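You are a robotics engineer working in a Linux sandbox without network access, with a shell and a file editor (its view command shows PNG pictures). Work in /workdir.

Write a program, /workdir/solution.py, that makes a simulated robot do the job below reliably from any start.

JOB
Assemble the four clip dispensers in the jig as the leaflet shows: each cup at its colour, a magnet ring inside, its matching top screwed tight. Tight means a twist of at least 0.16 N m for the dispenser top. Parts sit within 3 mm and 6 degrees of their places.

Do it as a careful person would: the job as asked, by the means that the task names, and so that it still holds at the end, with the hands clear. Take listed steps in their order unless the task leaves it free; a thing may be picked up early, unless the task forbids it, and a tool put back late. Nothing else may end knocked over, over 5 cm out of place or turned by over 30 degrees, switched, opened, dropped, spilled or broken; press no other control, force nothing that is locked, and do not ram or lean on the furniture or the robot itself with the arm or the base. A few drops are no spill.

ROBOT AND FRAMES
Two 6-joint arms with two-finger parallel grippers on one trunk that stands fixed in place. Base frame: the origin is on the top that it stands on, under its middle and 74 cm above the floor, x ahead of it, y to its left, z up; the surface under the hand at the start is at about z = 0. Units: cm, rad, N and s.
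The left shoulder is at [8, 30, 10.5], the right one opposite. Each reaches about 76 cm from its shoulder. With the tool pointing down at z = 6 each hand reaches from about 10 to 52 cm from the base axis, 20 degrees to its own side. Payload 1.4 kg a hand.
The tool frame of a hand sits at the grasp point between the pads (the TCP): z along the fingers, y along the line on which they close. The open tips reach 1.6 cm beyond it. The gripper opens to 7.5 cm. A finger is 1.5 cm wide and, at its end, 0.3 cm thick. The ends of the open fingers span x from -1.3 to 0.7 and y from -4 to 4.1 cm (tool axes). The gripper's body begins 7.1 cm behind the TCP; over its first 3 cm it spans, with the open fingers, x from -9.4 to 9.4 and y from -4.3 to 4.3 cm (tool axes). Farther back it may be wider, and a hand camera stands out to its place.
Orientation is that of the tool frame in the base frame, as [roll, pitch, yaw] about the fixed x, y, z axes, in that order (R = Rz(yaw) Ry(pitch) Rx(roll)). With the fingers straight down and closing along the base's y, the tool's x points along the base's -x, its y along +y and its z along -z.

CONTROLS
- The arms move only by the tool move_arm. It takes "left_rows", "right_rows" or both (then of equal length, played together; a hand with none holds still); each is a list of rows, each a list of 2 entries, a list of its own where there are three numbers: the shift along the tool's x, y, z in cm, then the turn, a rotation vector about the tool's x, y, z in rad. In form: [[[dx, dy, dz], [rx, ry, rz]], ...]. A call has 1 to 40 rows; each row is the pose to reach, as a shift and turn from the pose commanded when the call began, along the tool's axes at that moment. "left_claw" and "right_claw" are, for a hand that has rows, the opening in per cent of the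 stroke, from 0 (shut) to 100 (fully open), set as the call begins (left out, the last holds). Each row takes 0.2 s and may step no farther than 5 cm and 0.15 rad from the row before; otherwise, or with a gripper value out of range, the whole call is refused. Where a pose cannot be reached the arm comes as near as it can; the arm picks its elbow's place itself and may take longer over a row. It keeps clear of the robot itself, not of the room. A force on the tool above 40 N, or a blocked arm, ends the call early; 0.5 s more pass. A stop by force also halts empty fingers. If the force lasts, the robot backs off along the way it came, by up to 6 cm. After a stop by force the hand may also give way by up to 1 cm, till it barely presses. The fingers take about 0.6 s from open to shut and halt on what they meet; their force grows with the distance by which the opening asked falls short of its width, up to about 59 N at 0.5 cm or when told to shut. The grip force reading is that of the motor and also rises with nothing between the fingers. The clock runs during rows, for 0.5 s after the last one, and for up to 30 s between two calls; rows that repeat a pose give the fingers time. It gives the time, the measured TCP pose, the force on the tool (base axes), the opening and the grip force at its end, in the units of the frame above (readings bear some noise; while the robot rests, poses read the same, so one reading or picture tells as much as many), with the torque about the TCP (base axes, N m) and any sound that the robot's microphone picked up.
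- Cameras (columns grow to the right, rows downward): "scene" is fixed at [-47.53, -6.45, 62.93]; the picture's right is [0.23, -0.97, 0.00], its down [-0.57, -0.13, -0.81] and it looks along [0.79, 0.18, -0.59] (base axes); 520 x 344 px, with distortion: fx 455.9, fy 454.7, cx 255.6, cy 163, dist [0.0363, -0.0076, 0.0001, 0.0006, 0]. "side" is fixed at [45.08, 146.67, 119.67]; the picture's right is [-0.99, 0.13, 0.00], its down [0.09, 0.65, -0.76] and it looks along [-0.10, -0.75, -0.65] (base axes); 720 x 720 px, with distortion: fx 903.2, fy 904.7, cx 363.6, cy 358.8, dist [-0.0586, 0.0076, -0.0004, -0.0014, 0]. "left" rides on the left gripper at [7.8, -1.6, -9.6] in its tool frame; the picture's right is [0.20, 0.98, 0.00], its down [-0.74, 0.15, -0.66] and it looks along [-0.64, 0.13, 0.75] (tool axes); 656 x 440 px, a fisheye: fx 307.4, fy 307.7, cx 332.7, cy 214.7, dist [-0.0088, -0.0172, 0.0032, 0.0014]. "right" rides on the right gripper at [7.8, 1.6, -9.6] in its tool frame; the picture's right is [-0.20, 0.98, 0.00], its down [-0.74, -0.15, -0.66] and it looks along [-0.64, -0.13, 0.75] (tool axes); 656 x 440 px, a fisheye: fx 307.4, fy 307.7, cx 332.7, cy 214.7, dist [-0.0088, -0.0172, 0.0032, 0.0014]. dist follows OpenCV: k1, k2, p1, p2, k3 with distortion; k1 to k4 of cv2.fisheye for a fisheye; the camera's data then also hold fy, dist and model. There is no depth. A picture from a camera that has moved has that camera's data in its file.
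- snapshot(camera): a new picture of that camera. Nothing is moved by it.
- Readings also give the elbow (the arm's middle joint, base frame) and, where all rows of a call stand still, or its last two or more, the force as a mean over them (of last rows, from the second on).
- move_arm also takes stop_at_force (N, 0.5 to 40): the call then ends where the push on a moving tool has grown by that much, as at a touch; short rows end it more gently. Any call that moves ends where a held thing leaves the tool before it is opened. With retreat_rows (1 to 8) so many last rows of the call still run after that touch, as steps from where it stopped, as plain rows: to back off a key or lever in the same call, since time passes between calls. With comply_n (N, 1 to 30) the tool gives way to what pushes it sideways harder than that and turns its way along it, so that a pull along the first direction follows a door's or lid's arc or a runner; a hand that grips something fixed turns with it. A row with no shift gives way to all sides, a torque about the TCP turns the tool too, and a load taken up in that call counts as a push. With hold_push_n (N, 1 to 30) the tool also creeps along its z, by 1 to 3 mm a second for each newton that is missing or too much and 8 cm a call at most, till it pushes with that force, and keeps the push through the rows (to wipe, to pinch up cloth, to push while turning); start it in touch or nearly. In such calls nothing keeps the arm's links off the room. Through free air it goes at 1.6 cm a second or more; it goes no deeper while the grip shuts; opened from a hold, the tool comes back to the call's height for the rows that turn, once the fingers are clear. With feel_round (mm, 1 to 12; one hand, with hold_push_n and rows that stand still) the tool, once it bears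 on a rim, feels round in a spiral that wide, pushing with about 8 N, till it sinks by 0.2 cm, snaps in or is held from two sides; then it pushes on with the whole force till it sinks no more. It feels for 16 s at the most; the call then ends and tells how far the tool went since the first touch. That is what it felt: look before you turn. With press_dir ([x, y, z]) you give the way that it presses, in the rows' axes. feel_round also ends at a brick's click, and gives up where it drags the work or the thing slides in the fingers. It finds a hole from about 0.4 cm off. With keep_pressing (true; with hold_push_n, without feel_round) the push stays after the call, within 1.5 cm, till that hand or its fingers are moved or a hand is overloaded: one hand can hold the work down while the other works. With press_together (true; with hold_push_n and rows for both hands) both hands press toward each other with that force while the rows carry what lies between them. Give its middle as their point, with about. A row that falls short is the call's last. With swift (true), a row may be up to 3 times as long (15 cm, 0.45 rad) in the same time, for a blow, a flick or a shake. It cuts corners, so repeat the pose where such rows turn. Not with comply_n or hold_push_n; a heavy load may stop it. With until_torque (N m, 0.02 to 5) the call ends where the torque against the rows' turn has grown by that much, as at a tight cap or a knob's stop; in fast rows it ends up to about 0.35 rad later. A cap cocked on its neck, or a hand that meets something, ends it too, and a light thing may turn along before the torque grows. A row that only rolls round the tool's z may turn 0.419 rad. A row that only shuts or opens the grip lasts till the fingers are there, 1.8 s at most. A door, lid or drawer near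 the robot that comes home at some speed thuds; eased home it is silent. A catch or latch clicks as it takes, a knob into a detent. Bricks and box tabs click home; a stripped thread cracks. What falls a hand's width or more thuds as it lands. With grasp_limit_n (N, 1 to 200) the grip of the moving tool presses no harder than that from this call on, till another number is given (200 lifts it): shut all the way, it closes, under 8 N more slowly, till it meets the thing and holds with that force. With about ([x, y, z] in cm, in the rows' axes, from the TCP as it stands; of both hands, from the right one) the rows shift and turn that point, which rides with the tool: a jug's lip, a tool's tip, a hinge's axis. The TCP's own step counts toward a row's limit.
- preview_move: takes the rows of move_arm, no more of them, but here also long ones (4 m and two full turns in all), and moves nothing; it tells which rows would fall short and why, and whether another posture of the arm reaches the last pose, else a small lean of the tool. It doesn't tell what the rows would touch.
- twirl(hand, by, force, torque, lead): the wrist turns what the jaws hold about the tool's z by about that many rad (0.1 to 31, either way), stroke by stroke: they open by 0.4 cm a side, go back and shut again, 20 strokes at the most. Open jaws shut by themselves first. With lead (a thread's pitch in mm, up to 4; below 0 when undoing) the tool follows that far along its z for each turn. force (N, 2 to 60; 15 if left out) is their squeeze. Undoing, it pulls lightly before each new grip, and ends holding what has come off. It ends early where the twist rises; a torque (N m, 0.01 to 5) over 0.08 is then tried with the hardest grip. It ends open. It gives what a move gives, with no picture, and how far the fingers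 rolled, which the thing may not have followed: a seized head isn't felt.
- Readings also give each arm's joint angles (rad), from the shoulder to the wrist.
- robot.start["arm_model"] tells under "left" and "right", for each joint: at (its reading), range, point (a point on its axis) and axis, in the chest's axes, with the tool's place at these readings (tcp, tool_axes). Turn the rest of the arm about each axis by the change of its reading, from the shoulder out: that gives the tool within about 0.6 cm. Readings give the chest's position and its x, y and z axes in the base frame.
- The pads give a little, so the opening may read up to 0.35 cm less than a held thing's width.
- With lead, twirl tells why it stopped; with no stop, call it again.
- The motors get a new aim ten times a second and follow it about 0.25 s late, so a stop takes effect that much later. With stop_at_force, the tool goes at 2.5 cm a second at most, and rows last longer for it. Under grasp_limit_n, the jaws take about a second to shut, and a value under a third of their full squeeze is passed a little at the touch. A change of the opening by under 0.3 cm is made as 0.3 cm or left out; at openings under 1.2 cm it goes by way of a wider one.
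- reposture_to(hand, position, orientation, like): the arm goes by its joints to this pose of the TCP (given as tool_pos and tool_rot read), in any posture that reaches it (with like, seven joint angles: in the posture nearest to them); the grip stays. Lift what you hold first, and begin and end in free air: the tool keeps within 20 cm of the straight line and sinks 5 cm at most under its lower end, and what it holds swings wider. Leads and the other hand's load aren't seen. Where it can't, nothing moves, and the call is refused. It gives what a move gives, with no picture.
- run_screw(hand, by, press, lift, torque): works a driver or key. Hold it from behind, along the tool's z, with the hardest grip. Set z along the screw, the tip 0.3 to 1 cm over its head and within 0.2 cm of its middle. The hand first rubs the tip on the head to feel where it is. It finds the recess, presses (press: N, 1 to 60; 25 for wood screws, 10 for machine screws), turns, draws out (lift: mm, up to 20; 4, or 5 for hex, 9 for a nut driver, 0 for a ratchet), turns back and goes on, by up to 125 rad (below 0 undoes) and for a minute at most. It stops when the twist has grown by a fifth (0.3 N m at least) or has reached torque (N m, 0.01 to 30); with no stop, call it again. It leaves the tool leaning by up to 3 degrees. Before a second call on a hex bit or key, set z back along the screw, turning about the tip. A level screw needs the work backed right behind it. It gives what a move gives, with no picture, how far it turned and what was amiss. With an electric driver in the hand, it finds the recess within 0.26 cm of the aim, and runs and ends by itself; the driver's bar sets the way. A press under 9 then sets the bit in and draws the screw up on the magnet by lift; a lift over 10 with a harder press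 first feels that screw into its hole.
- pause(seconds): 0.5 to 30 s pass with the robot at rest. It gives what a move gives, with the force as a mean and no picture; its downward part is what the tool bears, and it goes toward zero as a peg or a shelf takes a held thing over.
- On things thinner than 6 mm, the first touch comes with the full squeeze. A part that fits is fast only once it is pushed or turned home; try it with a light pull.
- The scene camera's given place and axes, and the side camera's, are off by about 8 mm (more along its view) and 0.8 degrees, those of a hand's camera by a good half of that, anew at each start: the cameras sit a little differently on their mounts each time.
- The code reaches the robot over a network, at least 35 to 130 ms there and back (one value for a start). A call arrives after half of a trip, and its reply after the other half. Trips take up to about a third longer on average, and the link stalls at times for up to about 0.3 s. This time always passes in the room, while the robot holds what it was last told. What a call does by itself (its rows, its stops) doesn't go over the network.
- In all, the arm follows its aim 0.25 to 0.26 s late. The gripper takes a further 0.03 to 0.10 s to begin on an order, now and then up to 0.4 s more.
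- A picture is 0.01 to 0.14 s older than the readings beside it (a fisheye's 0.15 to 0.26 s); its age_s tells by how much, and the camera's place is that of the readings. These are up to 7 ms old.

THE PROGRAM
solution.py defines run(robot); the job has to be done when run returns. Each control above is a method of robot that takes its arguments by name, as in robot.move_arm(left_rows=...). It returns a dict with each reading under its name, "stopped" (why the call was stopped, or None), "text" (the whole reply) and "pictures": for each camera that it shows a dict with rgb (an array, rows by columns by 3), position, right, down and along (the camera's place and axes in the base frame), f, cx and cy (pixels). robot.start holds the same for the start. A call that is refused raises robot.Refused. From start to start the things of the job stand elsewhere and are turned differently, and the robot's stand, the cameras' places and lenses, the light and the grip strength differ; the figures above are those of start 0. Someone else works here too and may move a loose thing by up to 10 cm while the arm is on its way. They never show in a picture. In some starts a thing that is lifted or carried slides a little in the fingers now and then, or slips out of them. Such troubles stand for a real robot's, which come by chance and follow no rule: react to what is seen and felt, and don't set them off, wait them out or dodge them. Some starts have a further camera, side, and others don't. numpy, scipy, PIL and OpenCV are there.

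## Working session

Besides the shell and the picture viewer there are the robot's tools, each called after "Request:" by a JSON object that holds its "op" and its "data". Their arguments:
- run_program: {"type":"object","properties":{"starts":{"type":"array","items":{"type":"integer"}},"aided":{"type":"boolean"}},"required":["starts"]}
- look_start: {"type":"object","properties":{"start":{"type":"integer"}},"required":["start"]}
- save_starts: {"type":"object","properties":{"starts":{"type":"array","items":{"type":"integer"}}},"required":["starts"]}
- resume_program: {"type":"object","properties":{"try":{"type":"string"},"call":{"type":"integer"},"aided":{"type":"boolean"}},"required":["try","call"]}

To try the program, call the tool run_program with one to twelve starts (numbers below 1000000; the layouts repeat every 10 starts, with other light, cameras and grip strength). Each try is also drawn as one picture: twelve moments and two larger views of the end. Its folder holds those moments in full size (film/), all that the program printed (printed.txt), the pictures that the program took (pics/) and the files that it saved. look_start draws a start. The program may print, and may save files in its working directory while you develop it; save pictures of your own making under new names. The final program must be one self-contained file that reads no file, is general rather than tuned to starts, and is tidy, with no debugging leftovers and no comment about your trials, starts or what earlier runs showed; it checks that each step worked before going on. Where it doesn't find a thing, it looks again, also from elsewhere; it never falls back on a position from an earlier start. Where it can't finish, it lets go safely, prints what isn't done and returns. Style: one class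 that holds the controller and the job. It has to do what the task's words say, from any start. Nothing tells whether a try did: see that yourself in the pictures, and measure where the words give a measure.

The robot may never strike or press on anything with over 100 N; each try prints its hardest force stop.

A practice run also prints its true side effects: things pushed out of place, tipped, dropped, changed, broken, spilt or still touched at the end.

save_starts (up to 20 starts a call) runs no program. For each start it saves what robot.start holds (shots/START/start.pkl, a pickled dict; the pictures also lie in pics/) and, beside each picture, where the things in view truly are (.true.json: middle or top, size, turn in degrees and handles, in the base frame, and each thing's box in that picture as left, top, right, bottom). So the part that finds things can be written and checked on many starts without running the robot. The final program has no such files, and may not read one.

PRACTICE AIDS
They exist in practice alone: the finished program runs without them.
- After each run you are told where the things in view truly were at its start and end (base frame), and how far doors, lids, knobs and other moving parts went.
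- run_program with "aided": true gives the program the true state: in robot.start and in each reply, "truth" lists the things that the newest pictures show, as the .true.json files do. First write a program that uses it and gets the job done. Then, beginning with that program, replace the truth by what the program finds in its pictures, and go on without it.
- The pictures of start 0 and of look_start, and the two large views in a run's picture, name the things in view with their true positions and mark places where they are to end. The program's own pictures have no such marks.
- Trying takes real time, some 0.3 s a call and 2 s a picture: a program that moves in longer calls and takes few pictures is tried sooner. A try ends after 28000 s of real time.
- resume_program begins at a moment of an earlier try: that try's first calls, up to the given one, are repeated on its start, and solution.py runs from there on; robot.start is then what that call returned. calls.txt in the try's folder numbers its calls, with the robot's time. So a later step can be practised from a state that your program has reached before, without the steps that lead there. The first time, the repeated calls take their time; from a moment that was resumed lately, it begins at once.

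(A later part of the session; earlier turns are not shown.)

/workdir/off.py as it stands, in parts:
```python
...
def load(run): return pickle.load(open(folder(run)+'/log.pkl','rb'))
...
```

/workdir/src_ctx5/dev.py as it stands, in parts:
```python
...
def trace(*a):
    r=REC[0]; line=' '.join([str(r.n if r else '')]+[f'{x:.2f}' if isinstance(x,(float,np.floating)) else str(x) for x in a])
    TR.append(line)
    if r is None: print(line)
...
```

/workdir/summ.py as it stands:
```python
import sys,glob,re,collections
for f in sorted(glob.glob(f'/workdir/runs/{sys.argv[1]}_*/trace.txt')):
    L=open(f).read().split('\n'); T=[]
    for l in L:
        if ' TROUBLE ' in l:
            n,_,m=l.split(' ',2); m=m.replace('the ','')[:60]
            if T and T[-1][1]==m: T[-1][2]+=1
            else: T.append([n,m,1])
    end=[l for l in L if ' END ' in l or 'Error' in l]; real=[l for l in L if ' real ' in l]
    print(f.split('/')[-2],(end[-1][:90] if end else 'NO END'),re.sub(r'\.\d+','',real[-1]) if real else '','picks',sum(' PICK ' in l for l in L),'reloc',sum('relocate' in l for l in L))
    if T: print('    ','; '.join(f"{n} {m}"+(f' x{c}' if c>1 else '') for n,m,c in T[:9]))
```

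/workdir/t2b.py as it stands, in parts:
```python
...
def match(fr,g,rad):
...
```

Request:
{"op": "run_program", "data": {"starts": [100,101,102,103,104,105,106,107,108,109], "aided": true}}

```text
start 100: the program ran to its end; ended at 824 s after 426 calls; force stops 0; side effects: none; picture: runs/023_start100/film.png
truly, at the start (base frame, cm): dispenser cup middle [54.8, 43.9, 2.9], turned -146.0 degrees; magnet ring middle [33.9, 27.8, 0.5], turned -45.0 degrees; dispenser cup middle [57.8, 16.5, 2.9], turned -124.0 degrees; magnet ring middle [36.9, 21.8, 0.5], turned -67.0 degrees; dispenser cup middle [54.1, 28.0, 2.9], turned -101.0 degrees; magnet ring middle [32.5, 17.2, 0.5], turned -36.0 degrees; dispenser cup middle [51.4, 37.3, 2.9], turned -143.0 degrees; magnet ring middle [26.3, 11.0, 0.5], turned -23.0 degrees; dispenser top middle [9.4, -17.6, 1.0], turned -80.0 degrees; dispenser top middle [15.2, 11.4, 1.0], turned -75.0 degrees; dispenser top middle [13.4, -2.5, 1.0], turned -46.0 degrees; dispenser top middle [19.4, -7.2, 1.0], turned -23.0 degrees; leaflet middle [56.6, -8.8, 13.3], turned -136.0 degrees; postal box lid flap middle [55.8, 58.6, 0.2], turned to 0.0 degrees (shut 90.0, open 0.0); postal box left lid wing middle [69.4, 56.9, 0.2], turned to 0.0 degrees (shut 90.0, open 0.0); postal box lid middle [61.9, 64.7, 0.2], turned to 0.0 degrees (shut 90.0, open 0.0)
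truly, at the end (base frame, cm): dispenser cup middle [46.3, 19.4, 3.8], turned 134.0 degrees; magnet ring middle [27.2, 0.4, 6.8], turned -89.0 degrees; dispenser cup middle [40.0, 13.1, 3.8], turned -136.0 degrees; magnet ring middle [46.3, 19.5, 6.8], turned -101.0 degrees; dispenser cup middle [33.6, 6.7, 3.8], turned -136.0 degrees; magnet ring middle [33.6, 6.8, 6.8], turned -58.0 degrees; dispenser cup middle [27.2, 0.3, 3.8], turned 134.0 degrees; magnet ring middle [39.9, 13.1, 6.8], turned -28.0 degrees; dispenser top middle [46.3, 19.4, 6.7], turned -76.0 degrees; dispenser top middle [40.0, 13.1, 6.7], turned -124.0 degrees; dispenser top middle [33.6, 6.7, 6.7], turned -79.0 degrees; dispenser top middle [27.2, 0.3, 6.7], turned -65.0 degrees; postal box lid flap middle [55.8, 58.6, 0.2], turned to 0.0 degrees (shut 90.0, open 0.0); leaflet middle [56.6, -8.8, 13.3], turned -136.0 degrees; green lead middle [-17.1, -33.6, 0.2]
truly, parts that move: postal box lid flap turns from 90 (shut) to 0 (open) degrees: 0 at the start, 0 to 0 on the way, 0 at the end; postal box left lid wing turns from 90 (shut) to 0 (open) degrees: 0 at the start, 0 to 0 on the way, 0 at the end; postal box lid turns from 90 (shut) to 0 (open) degrees: 0 at the start, 0 to 0 on the way, 0 at the end; postal box right lid wing turns from 90 (shut) to 0 (open) degrees: 0 at the start, 0 to 0 on the way, 0 at the end
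All four dispensers are assembled.

start 101: the program ran to its end; ended at 888 s after 467 calls; force stops 0; side effects: none; picture: runs/023_start101/film.png
truly, at the start (base frame, cm): dispenser cup middle [45.2, 40.4, 2.9], turned -113.0 degrees; magnet ring middle [25.8, 29.9, 0.5], turned -57.0 degrees; dispenser cup middle [54.6, 15.8, 2.9], turned -147.0 degrees; magnet ring middle [31.5, 21.4, 0.5], turned -76.0 degrees; dispenser cup middle [64.3, 37.3, 2.9], turned -154.0 degrees; magnet ring middle [28.5, 16.1, 0.5], turned -60.0 degrees; dispenser cup middle [51.7, 28.4, 2.9], turned -124.0 degrees; magnet ring middle [19.4, 3.0, 0.5], turned -23.0 degrees; dispenser top middle [25.3, -17.3, 1.0], turned -12.0 degrees; dispenser top middle [12.4, 0.4, 1.0], turned -32.0 degrees; dispenser top middle [18.8, -5.9, 1.0], turned -69.0 degrees; dispenser top middle [8.1, -9.8, 1.0], turned -39.0 degrees; postal box lid flap middle [55.8, 58.6, 0.2], turned to 0.0 degrees (shut 90.0, open 0.0); leaflet middle [58.0, -4.2, 13.3], turned -139.0 degrees; postal box left lid wing middle [69.4, 56.9, 0.2], turned to 0.0 degrees (shut 90.0, open 0.0); postal box lid middle [61.9, 64.7, 0.2], turned to 0.0 degrees (shut 90.0, open 0.0)
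truly, at the end (base frame, cm): dispenser cup middle [46.3, 19.4, 3.8], turned -136.0 degrees; magnet ring middle [39.9, 13.0, 6.8], turned -107.0 degrees; dispenser cup middle [40.0, 13.1, 3.8], turned -135.0 degrees; magnet ring middle [46.4, 19.5, 6.8], turned -105.0 degrees; dispenser cup middle [33.6, 6.7, 3.8], turned 134.0 degrees; magnet ring middle [33.5, 6.7, 6.8], turned -78.0 degrees; dispenser cup middle [27.2, 0.3, 3.8], turned -136.0 degrees; magnet ring middle [27.2, 0.4, 6.8], turned -23.0 degrees; dispenser top middle [46.3, 19.4, 6.7], turned -21.0 degrees; dispenser top middle [40.0, 13.1, 6.7], turned -65.0 degrees; dispenser top middle [33.6, 6.7, 6.7], turned -94.0 degrees; dispenser top middle [27.2, 0.3, 6.7], turned -49.0 degrees; postal box lid flap middle [55.8, 58.6, 0.2], turned to 0.0 degrees (shut 90.0, open 0.0); green lead middle [-17.1, -33.6, 0.2]
truly, parts that move: postal box lid flap turns from 90 (shut) to 0 (open) degrees: 0 at the start, 0 to 0 on the way, 0 at the end; postal box left lid wing turns from 90 (shut) to 0 (open) degrees: 0 at the start, 0 to 0 on the way, 0 at the end; postal box lid turns from 90 (shut) to 0 (open) degrees: 0 at the start, 0 to 0 on the way, 0 at the end; postal box right lid wing turns from 90 (shut) to 0 (open) degrees: 0 at the start, 0 to 0 on the way, 0 at the end; postal box back wall turns from 90 (shut) to 0 (open) degrees: -0 at the start, -0 to -0 on the way, -0 at the end; postal box left back ear turns from 90 (shut) to 0 (open) degrees: 0 at the start, 0 to 0 on the way, 0 at the end
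All four dispensers are assembled.

start 102: the program ran to its end; ended at 875 s after 455 calls; force stops 0; side effects: none; picture: runs/023_start102/film.png
truly, at the start (base frame, cm): dispenser cup middle [54.5, 43.5, 2.9], turned -119.0 degrees; magnet ring middle [41.6, 29.3, 0.5], turned -16.0 degrees; dispenser cup middle [54.3, 27.9, 2.9], turned -153.0 degrees; magnet ring middle [33.7, 20.4, 0.5], turned -46.0 degrees; dispenser cup middle [64.4, 27.0, 2.9], turned -149.0 degrees; magnet ring middle [26.2, 16.5, 0.5], turned -32.0 degrees; dispenser cup middle [34.4, 32.7, 2.9], turned -138.0 degrees; magnet ring middle [18.9, 6.9, 0.5], turned -69.0 degrees; dispenser top middle [24.9, -21.7, 1.0], turned -33.0 degrees; dispenser top middle [9.9, 8.8, 1.0], turned -72.0 degrees; dispenser top middle [18.3, -14.1, 1.0], turned -64.0 degrees; dispenser top middle [14.6, -2.7, 1.0], turned -42.0 degrees; leaflet middle [52.7, -0.2, 13.3], turned -128.0 degrees; postal box lid flap middle [55.8, 58.6, 0.2], turned to 0.0 degrees (shut 90.0, open 0.0); postal box left lid wing middle [69.4, 56.9, 0.2], turned to 0.0 degrees (shut 90.0, open 0.0); postal box lid middle [61.9, 64.7, 0.2], turned to 0.0 degrees (shut 90.0, open 0.0)
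truly, at the end (base frame, cm): dispenser cup middle [46.3, 19.4, 3.8], turned 134.0 degrees; magnet ring middle [33.5, 6.7, 6.8], turned -64.0 degrees; dispenser cup middle [39.9, 13.1, 3.8], turned 134.0 degrees; magnet ring middle [46.3, 19.5, 6.8], turned -77.0 degrees; dispenser cup middle [33.6, 6.7, 3.8], turned -136.0 degrees; magnet ring middle [27.2, 0.4, 6.8], turned -47.0 degrees; dispenser cup middle [27.2, 0.3, 3.8], turned 134.0 degrees; magnet ring middle [40.0, 13.1, 6.8], turned -57.0 degrees; dispenser top middle [46.3, 19.4, 6.7], turned -41.0 degrees; dispenser top middle [39.9, 13.1, 6.7], turned -105.0 degrees; dispenser top middle [33.6, 6.7, 6.7], turned -101.0 degrees; dispenser top middle [27.2, 0.3, 6.7], turned -76.0 degrees; postal box lid flap middle [55.8, 58.6, 0.2], turned to 0.0 degrees (shut 90.0, open 0.0); leaflet middle [52.7, -0.2, 13.3], turned -128.0 degrees; green lead middle [-17.1, -33.6, 0.2]
truly, parts that move: postal box lid flap turns from 90 (shut) to 0 (open) degrees: 0 at the start, 0 to 0 on the way, 0 at the end; postal box left lid wing turns from 90 (shut) to 0 (open) degrees: 0 at the start, 0 to 0 on the way, 0 at the end; postal box lid turns from 90 (shut) to 0 (open) degrees: 0 at the start, 0 to 0 on the way, 0 at the end; postal box right lid wing turns from 90 (shut) to 0 (open) degrees: 0 at the start, 0 to 0 on the way, 0 at the end
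All four dispensers are assembled.

start 103: the program ran to its end; ended at 1009 s after 519 calls; force stops 0; side effects: none; picture: runs/023_start103/film.png
truly, at the start (base frame, cm): dispenser cup middle [57.1, 43.9, 2.9], turned -147.0 degrees; magnet ring middle [23.4, 24.2, 0.5], turned -9.0 degrees; dispenser cup middle [55.1, 29.5, 2.9], turned -155.0 degrees; magnet ring middle [32.1, 20.1, 0.5], turned -46.0 degrees; dispenser cup middle [70.8, 22.8, 2.9], turned -121.0 degrees; magnet ring middle [35.5, 24.3, 0.5], turned -55.0 degrees; dispenser cup middle [37.9, 40.1, 2.9], turned -98.0 degrees; magnet ring middle [17.9, 2.3, 0.5], turned -52.0 degrees; dispenser top middle [26.5, -18.8, 1.0], turned -8.0 degrees; dispenser top middle [6.6, 9.3, 1.0], turned -64.0 degrees; dispenser top middle [17.0, -12.4, 1.0], turned -70.0 degrees; dispenser top middle [9.7, -17.1, 1.0], turned -54.0 degrees; leaflet middle [53.7, -2.9, 13.3], turned -154.0 degrees; postal box lid flap middle [55.8, 58.6, 0.2], turned to 0.0 degrees (shut 90.0, open 0.0); postal box left lid wing middle [69.4, 56.9, 0.2], turned to 0.0 degrees (shut 90.0, open 0.0); postal box lid middle [61.9, 64.7, 0.2], turned to 0.0 degrees (shut 90.0, open 0.0)
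truly, at the end (base frame, cm): dispenser cup middle [46.3, 19.4, 3.8], turned 134.0 degrees; magnet ring middle [40.0, 13.1, 6.8], turned -55.0 degrees; dispenser cup middle [40.0, 13.1, 3.8], turned 134.0 degrees; magnet ring middle [33.6, 6.8, 6.8], turned -89.0 degrees; dispenser cup middle [33.6, 6.7, 3.8], turned -136.0 degrees; magnet ring middle [27.2, 0.4, 6.8], turned -93.0 degrees; dispenser cup middle [27.2, 0.3, 3.8], turned -136.0 degrees; magnet ring middle [46.3, 19.4, 6.8], turned -32.0 degrees; dispenser top middle [46.3, 19.4, 6.7], turned -14.0 degrees; dispenser top middle [40.0, 13.1, 6.7], turned -131.0 degrees; dispenser top middle [33.6, 6.7, 6.7], turned -104.0 degrees; dispenser top middle [27.2, 0.3, 6.7], turned -49.0 degrees; postal box lid flap middle [55.8, 58.6, 0.2], turned to 0.0 degrees (shut 90.0, open 0.0); leaflet middle [53.7, -2.9, 13.3], turned -154.0 degrees; green lead middle [-17.1, -33.6, 0.2]
truly, parts that move: postal box lid flap turns from 90 (shut) to 0 (open) degrees: 0 at the start, 0 to 0 on the way, 0 at the end; postal box left lid wing turns from 90 (shut) to 0 (open) degrees: 0 at the start, 0 to 0 on the way, 0 at the end; postal box lid turns from 90 (shut) to 0 (open) degrees: 0 at the start, 0 to 0 on the way, 0 at the end; postal box right lid wing turns from 90 (shut) to 0 (open) degrees: 0 at the start, 0 to 0 on the way, 0 at the end; postal box left back ear turns from 90 (shut) to 0 (open) degrees: 0 at the start, 0 to 0 on the way, 0 at the end
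All four dispensers are assembled.

start 104: the program ran to its end; ended at 982 s after 503 calls; force stops 0; side effects: none; picture: runs/023_start104/film.png
truly, at the start (base frame, cm): dispenser cup middle [46.1, 43.6, 2.9], turned -113.0 degrees; magnet ring middle [42.2, 30.4, 0.5], turned -35.0 degrees; dispenser cup middle [58.7, 19.9, 2.9], turned -152.0 degrees; magnet ring middle [35.9, 26.2, 0.5], turned -16.0 degrees; dispenser cup middle [53.9, 27.7, 2.9], turned -130.0 degrees; magnet ring middle [30.2, 18.5, 0.5], turned -31.0 degrees; dispenser cup middle [48.9, 33.8, 2.9], turned -117.0 degrees; magnet ring middle [23.7, 10.2, 0.5], turned -13.0 degrees; dispenser top middle [16.8, -21.4, 1.0], turned -32.0 degrees; dispenser top middle [10.5, 1.9, 1.0], turned -56.0 degrees; dispenser top middle [33.0, -10.8, 1.0], turned -53.0 degrees; dispenser top middle [17.1, -2.5, 1.0], turned -77.0 degrees; leaflet middle [63.8, 1.6, 13.3], turned -137.0 degrees; postal box lid flap middle [55.8, 58.6, 0.2], turned to 0.0 degrees (shut 90.0, open 0.0); postal box left lid wing middle [69.4, 56.9, 0.2], turned to 0.0 degrees (shut 90.0, open 0.0); postal box lid middle [61.9, 64.7, 0.2], turned to 0.0 degrees (shut 90.0, open 0.0)
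truly, at the end (base frame, cm): dispenser cup middle [46.3, 19.4, 3.8], turned -136.0 degrees; magnet ring middle [27.3, 0.3, 6.8], turned -84.0 degrees; dispenser cup middle [40.0, 13.1, 3.8], turned 134.0 degrees; magnet ring middle [40.0, 13.1, 6.8], turned -57.0 degrees; dispenser cup middle [33.6, 6.7, 3.8], turned -135.0 degrees; magnet ring middle [46.3, 19.4, 6.8], turned -55.0 degrees; dispenser cup middle [27.2, 0.3, 3.8], turned -136.0 degrees; magnet ring middle [33.6, 6.7, 6.8], turned -15.0 degrees; dispenser top middle [46.3, 19.4, 6.7], turned 47.0 degrees; dispenser top middle [40.0, 13.1, 6.7], turned -87.0 degrees; dispenser top middle [33.6, 6.7, 6.7], turned -73.0 degrees; dispenser top middle [27.2, 0.3, 6.7], turned -72.0 degrees; postal box lid flap middle [55.8, 58.6, 0.2], turned to 0.0 degrees (shut 90.0, open 0.0); green lead middle [-17.1, -33.6, 0.2]
truly, parts that move: postal box lid flap turns from 90 (shut) to 0 (open) degrees: 0 at the start, 0 to 0 on the way, 0 at the end; postal box left lid wing turns from 90 (shut) to 0 (open) degrees: 0 at the start, 0 to 0 on the way, 0 at the end; postal box lid turns from 90 (shut) to 0 (open) degrees: 0 at the start, 0 to 0 on the way, 0 at the end; postal box right lid wing turns from 90 (shut) to 0 (open) degrees: 0 at the start, 0 to 0 on the way, 0 at the end
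All four dispensers are assembled.

start 105: the program ran to its end; ended at 870 s after 443 calls; force stops 0; side effects: none; picture: runs/023_start105/film.png
truly, at the start (base frame, cm): dispenser cup middle [56.4, 41.5, 2.9], turned -175.0 degrees; magnet ring middle [42.7, 30.2, 0.5], turned -19.0 degrees; dispenser cup middle [61.6, 25.2, 2.9], turned -133.0 degrees; magnet ring middle [28.8, 20.3, 0.5], turned -70.0 degrees; dispenser cup middle [53.2, 26.8, 2.9], turned -155.0 degrees; magnet ring middle [34.9, 24.5, 0.5], turned -66.0 degrees; dispenser cup middle [49.2, 33.2, 2.9], turned -133.0 degrees; magnet ring middle [26.5, 11.0, 0.5], turned -16.0 degrees; dispenser top middle [27.7, -18.3, 1.0], turned -40.0 degrees; dispenser top middle [12.4, 8.4, 1.0], turned -56.0 degrees; dispenser top middle [22.1, -7.6, 1.0], turned -20.0 degrees; dispenser top middle [10.4, -6.3, 1.0], turned -58.0 degrees; leaflet middle [53.1, -3.4, 13.3], turned -131.0 degrees; postal box lid flap middle [55.8, 58.6, 0.2], turned to 0.0 degrees (shut 90.0, open 0.0); postal box left lid wing middle [69.4, 56.9, 0.2], turned to 0.0 degrees (shut 90.0, open 0.0); postal box lid middle [61.9, 64.7, 0.2], turned to 0.0 degrees (shut 90.0, open 0.0)
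truly, at the end (base frame, cm): dispenser cup middle [46.3, 19.4, 3.8], turned 134.0 degrees; magnet ring middle [27.2, 0.3, 6.8], turned -63.0 degrees; dispenser cup middle [40.0, 13.1, 3.8], turned -135.0 degrees; magnet ring middle [46.3, 19.4, 6.8], turned -92.0 degrees; dispenser cup middle [33.6, 6.8, 3.8], turned 134.0 degrees; magnet ring middle [39.9, 13.1, 6.8], turned -104.0 degrees; dispenser cup middle [27.2, 0.3, 3.8], turned 135.0 degrees; magnet ring middle [33.6, 6.8, 6.8], turned -21.0 degrees; dispenser top middle [46.3, 19.4, 6.7], turned -48.0 degrees; dispenser top middle [40.0, 13.1, 6.7], turned -95.0 degrees; dispenser top middle [33.6, 6.8, 6.7], turned -153.0 degrees; dispenser top middle [27.2, 0.3, 6.7], turned -85.0 degrees; postal box lid flap middle [55.8, 58.6, 0.2], turned to 0.0 degrees (shut 90.0, open 0.0); green lead middle [-17.1, -33.6, 0.2]; leaflet middle [53.1, -3.4, 13.3], turned -131.0 degrees
truly, parts that move: postal box lid flap turns from 90 (shut) to 0 (open) degrees: 0 at the start, 0 to 0 on the way, 0 at the end; postal box left lid wing turns from 90 (shut) to 0 (open) degrees: 0 at the start, 0 to 0 on the way, 0 at the end; postal box lid turns from 90 (shut) to 0 (open) degrees: 0 at the start, 0 to 0 on the way, 0 at the end; postal box right lid wing turns from 90 (shut) to 0 (open) degrees: 0 at the start, 0 to 0 on the way, 0 at the end; postal box left back ear turns from 90 (shut) to 0 (open) degrees: 0 at the start, 0 to 0 on the way, 0 at the end
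All four dispensers are assembled.

start 106: the program ran to its end; ended at 933 s after 486 calls; force stops 0; side effects: none; picture: runs/023_start106/film.png
truly, at the start (base frame, cm): dispenser cup middle [57.5, 40.1, 2.9], turned -176.0 degrees; magnet ring middle [38.2, 25.1, 0.5], turned -13.0 degrees; dispenser cup middle [54.8, 28.1, 2.9], turned -170.0 degrees; magnet ring middle [31.1, 16.9, 0.5], turned -45.0 degrees; dispenser cup middle [65.3, 32.5, 2.9], turned -132.0 degrees; magnet ring middle [29.0, 22.8, 0.5], turned -59.0 degrees; dispenser cup middle [39.3, 35.0, 2.9], turned -117.0 degrees; magnet ring middle [20.3, 8.3, 0.5], turned -11.0 degrees; dispenser top middle [20.4, -25.8, 1.0], turned -77.0 degrees; dispenser top middle [15.6, 2.4, 1.0], turned -13.0 degrees; dispenser top middle [29.2, -9.0, 1.0], turned -60.0 degrees; dispenser top middle [6.5, 9.5, 1.0], turned -34.0 degrees; leaflet middle [60.9, 2.2, 13.3], turned -149.0 degrees; postal box lid flap middle [55.8, 58.6, 0.2], turned to 0.0 degrees (shut 90.0, open 0.0); postal box left lid wing middle [69.4, 56.9, 0.2], turned to 0.0 degrees (shut 90.0, open 0.0); postal box lid middle [61.9, 64.7, 0.2], turned to 0.0 degrees (shut 90.0, open 0.0)
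truly, at the end (base frame, cm): dispenser cup middle [46.3, 19.4, 3.8], turned 134.0 degrees; magnet ring middle [27.2, 0.3, 6.8], turned -53.0 degrees; dispenser cup middle [40.0, 13.1, 3.8], turned 135.0 degrees; magnet ring middle [33.6, 6.7, 6.8], turned -66.0 degrees; dispenser cup middle [33.6, 6.7, 3.8], turned -136.0 degrees; magnet ring middle [40.0, 13.1, 6.8], turned -90.0 degrees; dispenser cup middle [27.2, 0.3, 3.8], turned -136.0 degrees; magnet ring middle [46.4, 19.4, 6.8], turned -2.0 degrees; dispenser top middle [46.3, 19.4, 6.7], turned -36.0 degrees; dispenser top middle [40.0, 13.1, 6.7], turned -53.0 degrees; dispenser top middle [33.6, 6.7, 6.7], turned -112.0 degrees; dispenser top middle [27.2, 0.3, 6.7], turned -101.0 degrees; postal box lid flap middle [55.8, 58.6, 0.2], turned to 0.0 degrees (shut 90.0, open 0.0); green lead middle [-17.1, -33.6, 0.2]
truly, parts that move: postal box lid flap turns from 90 (shut) to 0 (open) degrees: 0 at the start, 0 to 0 on the way, 0 at the end; postal box left lid wing turns from 90 (shut) to 0 (open) degrees: 0 at the start, 0 to 0 on the way, 0 at the end; postal box lid turns from 90 (shut) to 0 (open) degrees: 0 at the start, 0 to 0 on the way, 0 at the end; postal box right lid wing turns from 90 (shut) to 0 (open) degrees: 0 at the start, 0 to 0 on the way, 0 at the end; postal box left back ear turns from 90 (shut) to 0 (open) degrees: 0 at the start, 0 to 0 on the way, 0 at the end
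All four dispensers are assembled.

start 107: the program ran to its end; ended at 889 s after 456 calls; force stops 0; side effects: none; picture: runs/023_start107/film.png
truly, at the start (base frame, cm): dispenser cup middle [41.1, 41.1, 2.9], turned 179.0 degrees; magnet ring middle [34.4, 26.5, 0.5], turned -51.0 degrees; dispenser cup middle [54.1, 27.1, 2.9], turned -164.0 degrees; magnet ring middle [34.9, 19.6, 0.5], turned -54.0 degrees; dispenser cup middle [65.4, 34.3, 2.9], turned -99.0 degrees; magnet ring middle [26.9, 15.3, 0.5], turned -23.0 degrees; dispenser cup middle [45.5, 32.7, 2.9], turned -166.0 degrees; magnet ring middle [17.7, 19.3, 0.5], turned -64.0 degrees; dispenser top middle [15.8, -17.8, 1.0], turned -21.0 degrees; dispenser top middle [13.3, 2.8, 1.0], turned -16.0 degrees; dispenser top middle [30.2, -8.8, 1.0], turned -62.0 degrees; dispenser top middle [9.1, -10.3, 1.0], turned -41.0 degrees; leaflet middle [55.9, -5.7, 13.3], turned -140.0 degrees; postal box lid flap middle [55.8, 58.6, 0.2], turned to 0.0 degrees (shut 90.0, open 0.0); postal box lid middle [61.9, 64.7, 0.2], turned to 0.0 degrees (shut 90.0, open 0.0)
truly, at the end (base frame, cm): dispenser cup middle [46.3, 19.4, 3.8], turned 134.0 degrees; magnet ring middle [40.0, 13.0, 6.8], turned -91.0 degrees; dispenser cup middle [39.9, 13.1, 3.8], turned 134.0 degrees; magnet ring middle [46.3, 19.4, 6.8], turned -81.0 degrees; dispenser cup middle [33.6, 6.7, 3.8], turned -136.0 degrees; magnet ring middle [33.6, 6.7, 6.8], turned -36.0 degrees; dispenser cup middle [27.2, 0.3, 3.8], turned 134.0 degrees; magnet ring middle [27.2, 0.4, 6.8], turned -105.0 degrees; dispenser top middle [46.3, 19.4, 6.7], turned -14.0 degrees; dispenser top middle [39.9, 13.1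, 6.7], turned -52.0 degrees; dispenser top middle [33.6, 6.7, 6.7], turned -130.0 degrees; dispenser top middle [27.2, 0.3, 6.7], turned -52.0 degrees; postal box lid flap middle [55.8, 58.6, 0.2], turned to 0.0 degrees (shut 90.0, open 0.0); green lead middle [-17.1, -33.6, 0.2]; leaflet middle [55.9, -5.7, 13.3], turned -140.0 degrees
truly, parts that move: postal box lid flap turns from 90 (shut) to 0 (open) degrees: 0 at the start, 0 to 0 on the way, 0 at the end; postal box lid turns from 90 (shut) to 0 (open) degrees: 0 at the start, 0 to 0 on the way, 0 at the end; postal box left lid wing turns from 90 (shut) to 0 (open) degrees: 0 at the start, 0 to 0 on the way, 0 at the end; postal box right lid wing turns from 90 (shut) to 0 (open) degrees: 0 at the start, 0 to 0 on the way, 0 at the end; postal box back wall turns from 90 (shut) to 0 (open) degrees: -0 at the start, -0 to -0 on the way, -0 at the end; postal box left back ear turns from 90 (shut) to 0 (open) degrees: 0 at the start, 0 to 0 on the way, 0 at the end
All four dispensers are assembled.

start 108: the program ran to its end; ended at 878 s after 459 calls; force stops 0; side effects: none; picture: runs/023_start108/film.png
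truly, at the start (base frame, cm): dispenser cup middle [47.6, 46.6, 2.9], turned -141.0 degrees; magnet ring middle [43.5, 28.1, 0.5], turned -46.0 degrees; dispenser cup middle [56.9, 27.4, 2.9], turned -166.0 degrees; magnet ring middle [30.9, 16.5, 0.5], turned -40.0 degrees; dispenser cup middle [65.1, 36.9, 2.9], turned -159.0 degrees; magnet ring middle [25.9, 12.8, 0.5], turned -56.0 degrees; dispenser cup middle [41.4, 34.9, 2.9], turned -106.0 degrees; magnet ring middle [17.9, 14.1, 0.5], turned -14.0 degrees; dispenser top middle [10.1, -17.7, 1.0], turned -55.0 degrees; dispenser top middle [7.5, 9.6, 1.0], turned -40.0 degrees; dispenser top middle [16.7, 0.8, 1.0], turned -25.0 degrees; dispenser top middle [7.8, -6.8, 1.0], turned -42.0 degrees; postal box lid flap middle [55.8, 58.6, 0.2], turned to 0.0 degrees (shut 90.0, open 0.0); leaflet middle [56.1, -3.6, 13.3], turned -122.0 degrees; postal box left lid wing middle [69.4, 56.9, 0.2], turned to 0.0 degrees (shut 90.0, open 0.0); postal box lid middle [61.9, 64.7, 0.2], turned to 0.0 degrees (shut 90.0, open 0.0)
truly, at the end (base frame, cm): dispenser cup middle [46.3, 19.4, 3.8], turned 134.0 degrees; magnet ring middle [27.2, 0.4, 6.8], turned -60.0 degrees; dispenser cup middle [40.0, 13.1, 3.8], turned 135.0 degrees; magnet ring middle [33.5, 6.7, 6.8], turned -56.0 degrees; dispenser cup middle [33.6, 6.7, 3.8], turned 134.0 degrees; magnet ring middle [40.0, 13.1, 6.8], turned -59.0 degrees; dispenser cup middle [27.2, 0.3, 3.8], turned -135.0 degrees; magnet ring middle [46.3, 19.5, 6.8], turned -8.0 degrees; dispenser top middle [46.3, 19.4, 6.7], turned -52.0 degrees; dispenser top middle [40.0, 13.1, 6.7], turned -96.0 degrees; dispenser top middle [33.6, 6.7, 6.7], turned -80.0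 degrees; dispenser top middle [27.2, 0.3, 6.7], turned -155.0 degrees; postal box lid flap middle [55.8, 58.6, 0.2], turned to 0.0 degrees (shut 90.0, open 0.0); leaflet middle [56.1, -3.6, 13.3], turned -122.0 degrees
truly, parts that move: postal box lid flap turns from 90 (shut) to 0 (open) degrees: 0 at the start, 0 to 0 on the way, 0 at the end; postal box left lid wing turns from 90 (shut) to 0 (open) degrees: 0 at the start, 0 to 0 on the way, 0 at the end; postal box lid turns from 90 (shut) to 0 (open) degrees: 0 at the start, 0 to 0 on the way, 0 at the end; postal box right lid wing turns from 90 (shut) to 0 (open) degrees: 0 at the start, 0 to 0 on the way, 0 at the end; postal box left back ear turns from 90 (shut) to 0 (open) degrees: 0 at the start, 0 to 0 on the way, 0 at the end
All four dispensers are assembled.

start 109: the program ran to its end; ended at 884 s after 455 calls; force stops 0; side effects: none; picture: runs/023_start109/film.png
truly, at the start (base frame, cm): dispenser cup middle [42.6, 40.8, 2.9], turned 178.0 degrees; magnet ring middle [41.4, 24.5, 0.5], turned -24.0 degrees; dispenser cup middle [56.3, 24.0, 2.9], turned -120.0 degrees; magnet ring middle [24.5, 21.6, 0.5], turned -34.0 degrees; dispenser cup middle [62.8, 36.4, 2.9], turned -150.0 degrees; magnet ring middle [24.0, 13.7, 0.5], turned -68.0 degrees; dispenser cup middle [49.2, 32.0, 2.9], turned -144.0 degrees; magnet ring middle [19.4, 6.6, 0.5], turned -66.0 degrees; dispenser top middle [17.8, -22.4, 1.0], turned -25.0 degrees; dispenser top middle [13.9, 15.5, 1.0], turned -38.0 degrees; dispenser top middle [22.0, -8.5, 1.0], turned -52.0 degrees; dispenser top middle [10.6, -6.3, 1.0], turned -47.0 degrees; leaflet middle [52.7, -0.5, 13.3], turned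 -136.0 degrees; postal box lid flap middle [55.8, 58.6, 0.2], turned to 0.0 degrees (shut 90.0, open 0.0); postal box left lid wing middle [69.4, 56.9, 0.2], turned to 0.0 degrees (shut 90.0, open 0.0); postal box lid middle [61.9, 64.7, 0.2], turned to 0.0 degrees (shut 90.0, open 0.0)
truly, at the end (base frame, cm): dispenser cup middle [46.3, 19.5, 3.8], turned 135.0 degrees; magnet ring middle [27.2, 0.3, 6.8], turned -30.0 degrees; dispenser cup middle [39.9, 13.1, 3.8], turned -136.0 degrees; magnet ring middle [46.3, 19.5, 6.8], turned -55.0 degrees; dispenser cup middle [33.6, 6.7, 3.8], turned 134.0 degrees; magnet ring middle [40.0, 13.0, 6.8], turned -72.0 degrees; dispenser cup middle [27.2, 0.3, 3.8], turned 134.0 degrees; magnet ring middle [33.6, 6.8, 6.8], turned -51.0 degrees; dispenser top middle [46.3, 19.5, 6.7], turned 25.0 degrees; dispenser top middle [39.9, 13.1, 6.7], turned -96.0 degrees; dispenser top middle [33.6, 6.7, 6.7], turned -66.0 degrees; dispenser top middle [27.2, 0.3, 6.7], turned -74.0 degrees; postal box lid flap middle [55.8, 58.6, 0.2], turned to 0.0 degrees (shut 90.0, open 0.0); leaflet middle [52.7, -0.5, 13.3], turned -136.0 degrees; green lead middle [-17.1, -33.6, 0.2]
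truly, parts that move: postal box lid flap turns from 90 (shut) to 0 (open) degrees: 0 at the start, 0 to 0 on the way, 0 at the end; postal box left lid wing turns from 90 (shut) to 0 (open) degrees: 0 at the start, 0 to 0 on the way, 0 at the end; postal box lid turns from 90 (shut) to 0 (open) degrees: 0 at the start, 0 to 0 on the way, 0 at the end; postal box right lid wing turns from 90 (shut) to 0 (open) degrees: 0 at the start, 0 to 0 on the way, 0 at the end; postal box left back ear turns from 90 (shut) to 0 (open) degrees: 0 at the start, 0 to 0 on the way, 0 at the end
All four dispensers are assembled.
```

```bash
cd /workdir && cp -r src src_023; python3 summ.py 023; grep -h "tighten" runs/023_*/trace.txt | wc -l; grep -h " top True\| top False" runs/023_*/trace.txt | awk '{printf "%s/%d ",$3,$4}'
```

```text
023_start100 426 END [] 426 real 1630 cpu 42 sim 824 picks 15 reloc 5
023_start101 467 END [] 467 real 1656 cpu 46 sim 887 picks 15 reloc 6
023_start102 455 END [] 455 real 1638 cpu 46 sim 875 picks 15 reloc 7
023_start103 519 END [] 519 real 1893 cpu 53 sim 1008 picks 18 reloc 10
     49 cup is no longer where it was
023_start104 503 END [] 503 real 1795 cpu 57 sim 982 picks 18 reloc 12
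     427 top is no longer where it was
023_start105 443 END [] 443 real 1640 cpu 47 sim 869 picks 15 reloc 8
023_start106 486 END [] 486 real 1809 cpu 47 sim 933 picks 18 reloc 6
     394 top is no longer where it was; 427 left arm was stopped: stopped in row 7 (left hand): held thi
023_start107 456 END [] 456 real 1637 cpu 43 sim 888 picks 16 reloc 4
     378 something is in way of top
023_start108 459 END [] 459 real 1649 cpu 44 sim 878 picks 15 reloc 5
     397 left arm was stopped: out of reach
023_start109 455 END [] 455 real 1719 cpu 42 sim 883 picks 15 reloc 4
102
True/461 True/466 True/463 True/463 True/461 True/466 True/462 True/461 True/464 True/464 True/464 True/462 True/464 True/462 True/463 True/462 True/461 True/463 True/461 True/462 True/462 True/462 True/462 True/461 True/460 True/462 True/461 True/461 True/461 True/461 True/463 True/462 True/471 True/463 True/462 True/463 True/465 True/464 True/463 True/463 
```

View /workdir/runs/023_start103/film.png

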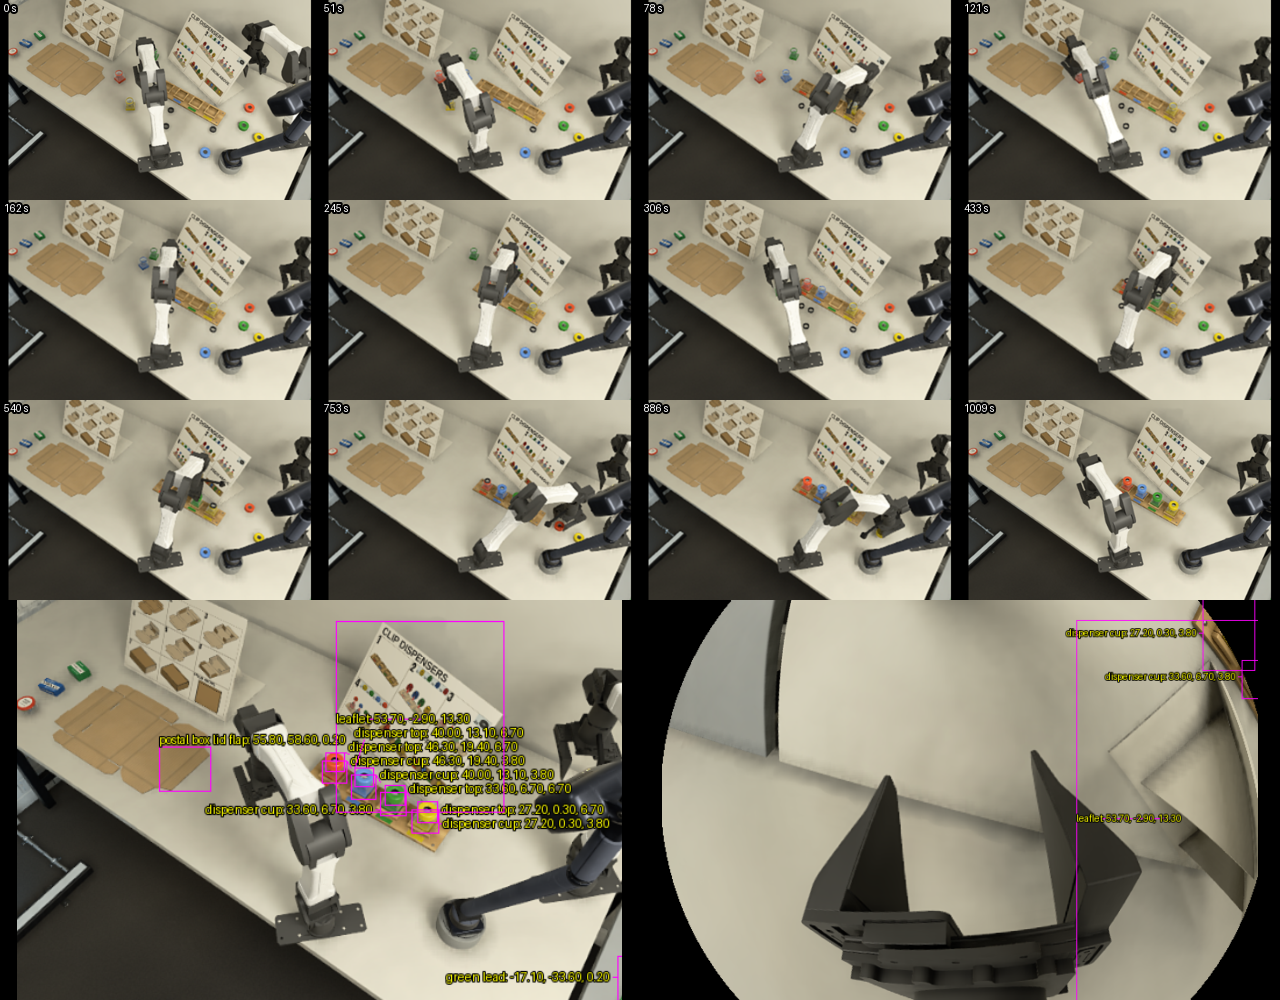

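```bash
cd /workdir && cat tr.sh; ./tr.sh 023_start106 420 442 190; echo ----; ./tr.sh 023_start108 392 403 260
```

```text
#!/bin/bash
# usage: tr.sh run from to  -> trace lines in call range
awk -v a=$2 -v b=$3 '$1>=a && $1<=b' runs/$1*/trace.txt | grep -v "MARK\| t [0-9]" | uniq | cut -c1-${4:-200}
420   look 27/1.00 tr57/0.85 ty17/0.89 [ 0.05  0.12 -0.    0.39 -0.06  0.02]
420  line_up 0 miss [ 0.05 -0.08 -0.02 -0.6  -0.01  0.3 ] h 0.98 rest tilt 0.46 [ 0.    1.4   0.   -0.22  0.13  0.28]
422   look 30/1.00 tr61/0.91 [ 0.04 -0.04 -0.01 -0.05 -0.13 -0.06]
422  at grasp [ 0.03 -0.05 -0.15 -0.48  0.14  0.42]
423  closed 4.54 33.20
425   load 45 0.87 [ 0.08  0.03 -0.13 -0.18  0.19  0.02] 1
425   look 26/0.96 ty24/0.92 [ 0.13  0.04  0.02 -0.33  0.48  0.2 ]
425      held [-0.08  0.04  2.19] true-est [ 0.03 -0.06 -0.05] tilt 0
425    TRUTH c[46.3,19.4,3.8]/0 r[27.2,0.3,6.8]/0 c[40.0,13.1,3.8]/0 r[33.6,6.7,6.8]/0 c[33.6,6.7,3.8]/0 r[40.0,13.1,6.8]/0 c[27.2,0.3,3.8]/0 r[46.3,19.4,6.8]/0 t[40.0,13.1,6.7]/0 t[33.6,6.7
425 OVER top red 35.00
425 travel left [46.45 19.96 11.47] 32 short -0.20 zmax 13.37
426 STOP stopped in row 7 (left hand): the held thing left the tool; the commanded pose is now the measured one | t: 816.9 left_tool_pos: [20.51, -8.02, 12.29] left_tool_rot: [-3.134, 0.096,
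427 TROUBLE the left arm was stopped: stopped in row 7 (left hand): the held thing left the tool; the commanded pose is now the measured one
430   look 6/1.00 ty68/1.00 [-0.1  -0.05  0.13 -0.11  0.01 -0.35]
430   new top red [ 21.71 -12.89] -0.00 63 0.94 []
430    TRUTH c[46.3,19.4,3.8]/0 r[27.2,0.3,6.8]/0 c[40.0,13.1,3.8]/0 r[33.6,6.7,6.8]/0 c[33.6,6.7,3.8]/0 r[40.0,13.1,6.8]/0 c[27.2,0.3,3.8]/0 r[46.3,19.4,6.8]/0 t[40.0,13.1,6.7]/0 t[33.6,6.7
430 PICK left top red [ 21.71 -12.89] yaw -69.89 tilt 6.88 room 1.42 cost 0.00
430 travel left [ 21.42 -12.08   7.  ] 10 short -1.66 zmax 12.09
432   look 14/0.93 tr58/0.85 ty17/1.00 [ 0.07  0.02 -0.28  0.16 -0.46  0.44]
434   look 15/1.00 tr62/0.91 [-0.12  0.03  0.11  0.44 -0.09 -0.31]
434  line_up 0 miss [ 0.12 -0.06 -0.02 -0.62  0.17  0.37] h 1.09 rest tilt 0.76 [ 0.    1.43  0.   -0.23  0.37  0.32]
436   look 16/1.00 tr58/0.85 [ 0.07 -0.02 -0.06 -0.04  0.1   0.04]
436  at grasp [ 0.08  0.01 -0.3  -0.21  0.2   0.33]
438   look 17/1.00 tr55/0.81 [0.04 0.02 0.03 0.14 0.08 0.11]
438  at grasp [ 0.1  -0.05 -0.29 -0.46  0.08  0.34]
440   look 16/1.00 tr53/0.79 [ 0.05  0.   -0.06 -0.18  0.03 -0.01]
440  at grasp [ 0.09 -0.03 -0.24 -0.33  0.03  0.35]
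441  closed 4.48 35.30
----
392   look 0/0.00 tr53/0.80 [-0.07 -0.06 -0.2  -0.05  0.23  0.02]
392  line_up 1 miss [ 0.01 -0.11 -0.02 -0.15 -0.83 -0.34] h 0.63 rest tilt 0.73 [ 0.    0.84  0.   -0.26 -0.09 -0.36]
394   look 0/0.00 tr53/0.80 [-0.06 -0.05  0.09 -0.1   0.04  0.03]
394  at grasp [ 0.02 -0.03 -0.17  0.05 -0.81 -0.38]
395  closed 4.61 36.00
396 STOP None | t: 751.9 left_tool_pos: [9.92, -17.72, 3.04] left_tool_rot: [-3.135, 0.56, 1.145] left_wrist_force: [0.8, 0.2, -1.9] left_ft_torque: [-0.04, 0.0, 0.0] left_gripper_width: 4.61 left_gripper_force: 36.4 left_joint angles: [1.429, 0.553, 0.0, 1.53
397 TROUBLE the left arm was stopped: out of reach
399 STOP None | t: 754.4 left_tool_pos: [9.96, -17.79, 3.19] left_tool_rot: [-3.136, 0.562, 1.145] left_wrist_force: [-0.3, 1.8, -0.7] left_ft_torque: [-0.02, 0.01, 0.02] left_gripper_width: 4.61 left_gripper_force: 36.0 left_joint angles: [1.429, 0.553, 0.0, 
400    TRUTH c[46.3,19.4,3.8]/0 r[27.2,0.4,6.8]/0 c[40.0,13.1,3.8]/0 r[33.5,6.7,6.8]/0 c[33.6,6.7,3.8]/0 r[40.0,13.1,6.8]/0 c[27.2,0.3,3.8]/0 r[46.3,19.4,6.8]/0 t[40.0,13.1,6.7]/0 t[33.6,6.7,6.7]/0 t[27.2,0.3,6.7]/0
400  suits 0.18 0.21 22.83
400 SET DOWN [ 14.39 -10.26] -78.22
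400 travel left [14.3  -9.69  3.61] 19 short -0.20 zmax 5.86
402   load 35 0.65 [-0.1   0.04 -0.07 -0.1  -0.95  0.05] 5
402   look 25/1.00 ty17/0.81 [ 0.06  0.36  0.26 -0.9   0.45 -0.55]
402      held [0.45 0.04 2.06] true-est [ 0.12 -0.27 -0.2 ] tilt 1
403  down [ 0.04 -0.22  0.27 -0.5  -0.09  0.16]
```

```bash
cd /workdir && python3 - <<'EOF'
import pickle,numpy as np,re
L=pickle.load(open('runs/023_start108/log.pkl','rb'))
for n in (395,396,399):
    name,kw,d=L[n]
    t=d['text']; i=t.find('out of reach')
    print(n,name,d['left_tool_pos'],np.round(np.degrees(d['left_joint angles']),1), t[max(0,i-200):i+300] if i>=0 else '')
EOF
./tr.sh 023_start108 380 391 160 | grep -v look
```

```text
395 move_arm [9.83, -17.71, 2.94] [ 82.   31.7   0.   88.1  32.5  73.1 -28.4] 
396 move_arm [9.92, -17.72, 3.04] [ 81.9  31.7   0.   88.1  32.6  73.1 -28.4] 1.9]
left_ft_torque: [-0.04, 0.0, 0.0]
left_gripper_width: 4.61
left_gripper_force: 36.4
left_joint angles: [1.429, 0.553, 0.0, 1.538, 0.569, 1.276, -0.496]
left_elbow: [8.18, 14.29, 32.99]
left hand out of reach, approached as far as the arm can: row 1 (row 1: the arm would meet the robot's body; short by 0.6 cm and 0.017 rad)
right_tool_pos: [25.86, -35.03, 14.86]
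right_tool_rot: [-3.091, 0.049, 2.931]
right_wrist_force: [0.0, 0.4, -1.7]
right_ft_torque: [-0.03, 0.03, -0.02]
right_gripper_widt
399 move_arm [9.96, -17.79, 3.19] [ 81.9  31.7   0.   87.8  32.8  73.1 -28.4] 7]
left_ft_torque: [-0.02, 0.01, 0.02]
left_gripper_width: 4.61
left_gripper_force: 36.0
left_joint angles: [1.429, 0.553, 0.0, 1.532, 0.572, 1.276, -0.496]
left_elbow: [8.18, 14.29, 32.99]
left hand out of reach, approached as far as the arm can: row 1 (row 1: the arm would meet the robot's body; short by 0.3 cm and 0.0 rad)
right_tool_pos: [25.86, -35.03, 14.86]
right_tool_rot: [-3.091, 0.049, 2.931]
right_wrist_force: [-1.1, -0.3, 0.5]
right_ft_torque: [0.03, 0.0, 0.01]
right_gripper_width: 7
380   preview right hand would fall short: row 1, 2, 3 (row 1: the arm wou
381   preview left hand would fall short: row 3 (row 3: the arm would meet
382   preview left hand would fall short: row 3 (row 3: the arm would meet
383   preview right hand would fall short: row 1, 2, 3 (row 1: the arm wou
384   preview left hand would fall short: row 3 (row 3: the arm would meet
385   preview every row is in reach
385 PICK left top red [ 10.2  -17.98] yaw -114.98 tilt 29.22 room 1.19 cost 3.97
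385 travel left [ 11.5  -15.21   6.22] 37 short -0.34 zmax 12.10
390  line_up 0 miss [-0.25 -0.32 -0.05 -0.69  0.16 -0.19] h 0.66 rest tilt 0.68 [ 0.    1.    0.   -0.81 -0.92  0.25]
```

```bash
cd /workdir && grep -H -B3 "STOP.*left the tool" runs/019*/trace.txt runs/022*/trace.txt runs/023*/trace.txt runs/018*/trace.txt | grep -v "TRUTH\|MARK\|^--" | sed 's/runs.//; s/.trace.txt//; s/the held thing left the tool; the commanded pose is now the measured one//' | cut -c1-150; grep -H "has left the fingers\|slid" runs/0{18,19,22,23}*/trace.txt | cut -c1-120 | head; python3 - <<'EOF'
import glob,re,numpy as np
# slides: load steps > 0.4 cm
for f in sorted(glob.glob('/workdir/runs/023*/trace.txt')):
    for l in open(f):
        m=re.match(r'(\d+)   load (\d+) ([\d.]+) \[(.*)\] (\d+)',l)
        if m:
            v=np.array(m[4].split(),float)
            if np.linalg.norm(v[:3])>0.45 or float(m[3])<0.56 or abs(v[3:]).max()>5: print(f.split('/')[-2],l.strip())
EOF
```

```text
019_start9-18  suits 0.07 0.17 0.67
019_start9-18 OVER cup red 0.00
019_start9-18 travel left [46.35 19.43  7.84] 38 short -0.06 zmax 7.97
019_start9:19 STOP stopped in row 20 (left hand):  | t: 38.1 left_tool_pos: [33.32, 30.09, 7.46] left_tool_rot: [3.098, 0.153, 2.679] left_wrist_force
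022_start3-64 OVER cup blue 0.00
022_start3-64 travel left [40.17 13.76  7.77] 39 short -0.06 zmax 7.56
022_start3:65 STOP stopped in row 24 (left hand):  | t: 136.5 left_tool_pos: [31.75, 23.5, 7.0] left_tool_rot: [3.126, 0.072, 2.674] left_wrist_force:
022_start7-377 SET DOWN [ 15.71 -10.79] 63.16
022_start7-377 travel right [ 15.57 -11.03   3.56] 33 short -0.03 zmax 4.99
022_start7:378 STOP stopped in row 13 (right hand):  | t: 732.1 left_tool_pos: [27.88, 36.46, 16.36] left_tool_rot: [3.129, 0.066, -2.895] left_wrist_
022_start9-366   look 33/0.40 ty40/1.00 tb48/0.96 tg57/0.85 [ 0.04  0.01  0.01 -0.    0.03  0.14]
022_start9-366  regrip 57/0.85 [-0.   -0.    4.78] [ 0.07 -0.11 -0.08 -0.09  0.08 -0.29] true-est [ 0.05 -0.02  0.02] tilt 0
022_start9-367  closed 4.56 35.50
022_start9:370 STOP stopped in row 4 (left hand):  | t: 736.8 left_tool_pos: [34.03, 3.89, 8.27] left_tool_rot: [3.058, 0.227, 1.424] left_wrist_force
023_start106-425 OVER top red 35.00
023_start106-425 travel left [46.45 19.96 11.47] 32 short -0.20 zmax 13.37
023_start106:426 STOP stopped in row 7 (left hand):  | t: 816.9 left_tool_pos: [20.51, -8.02, 12.29] left_tool_rot: [-3.134, 0.096, 1.874] left_wrist_
023_start100 55   load 26 0.55 [ 0.16  0.03 -0.06 -0.27  1.02  0.03] 5
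023_start102 30   load 66 0.87 [-0.04 -0.01  0.55 -0.05 -2.77 -0.27] 1
023_start102 101   load 31 0.38 [ 0.32 -0.03 -0.02  2.33  8.96  2.02] 5
023_start103 143   load 45 0.45 [ 0.26 -0.   -0.33  0.75  6.49  0.49] 5
023_start103 145   load 44 0.44 [ 0.25 -0.   -0.31  0.83  6.63  0.65] 5
023_start105 107   load 45 0.75 [ 0.05 -0.01  0.11  0.7   7.98  0.29] 1
023_start107 53   load 70 0.92 [ 0.05 -0.02  0.63  0.18 -0.99 -0.05] 1
023_start107 106   load 45 0.78 [ 0.26 -0.02 -0.38  0.47  1.55  0.37] 1
```

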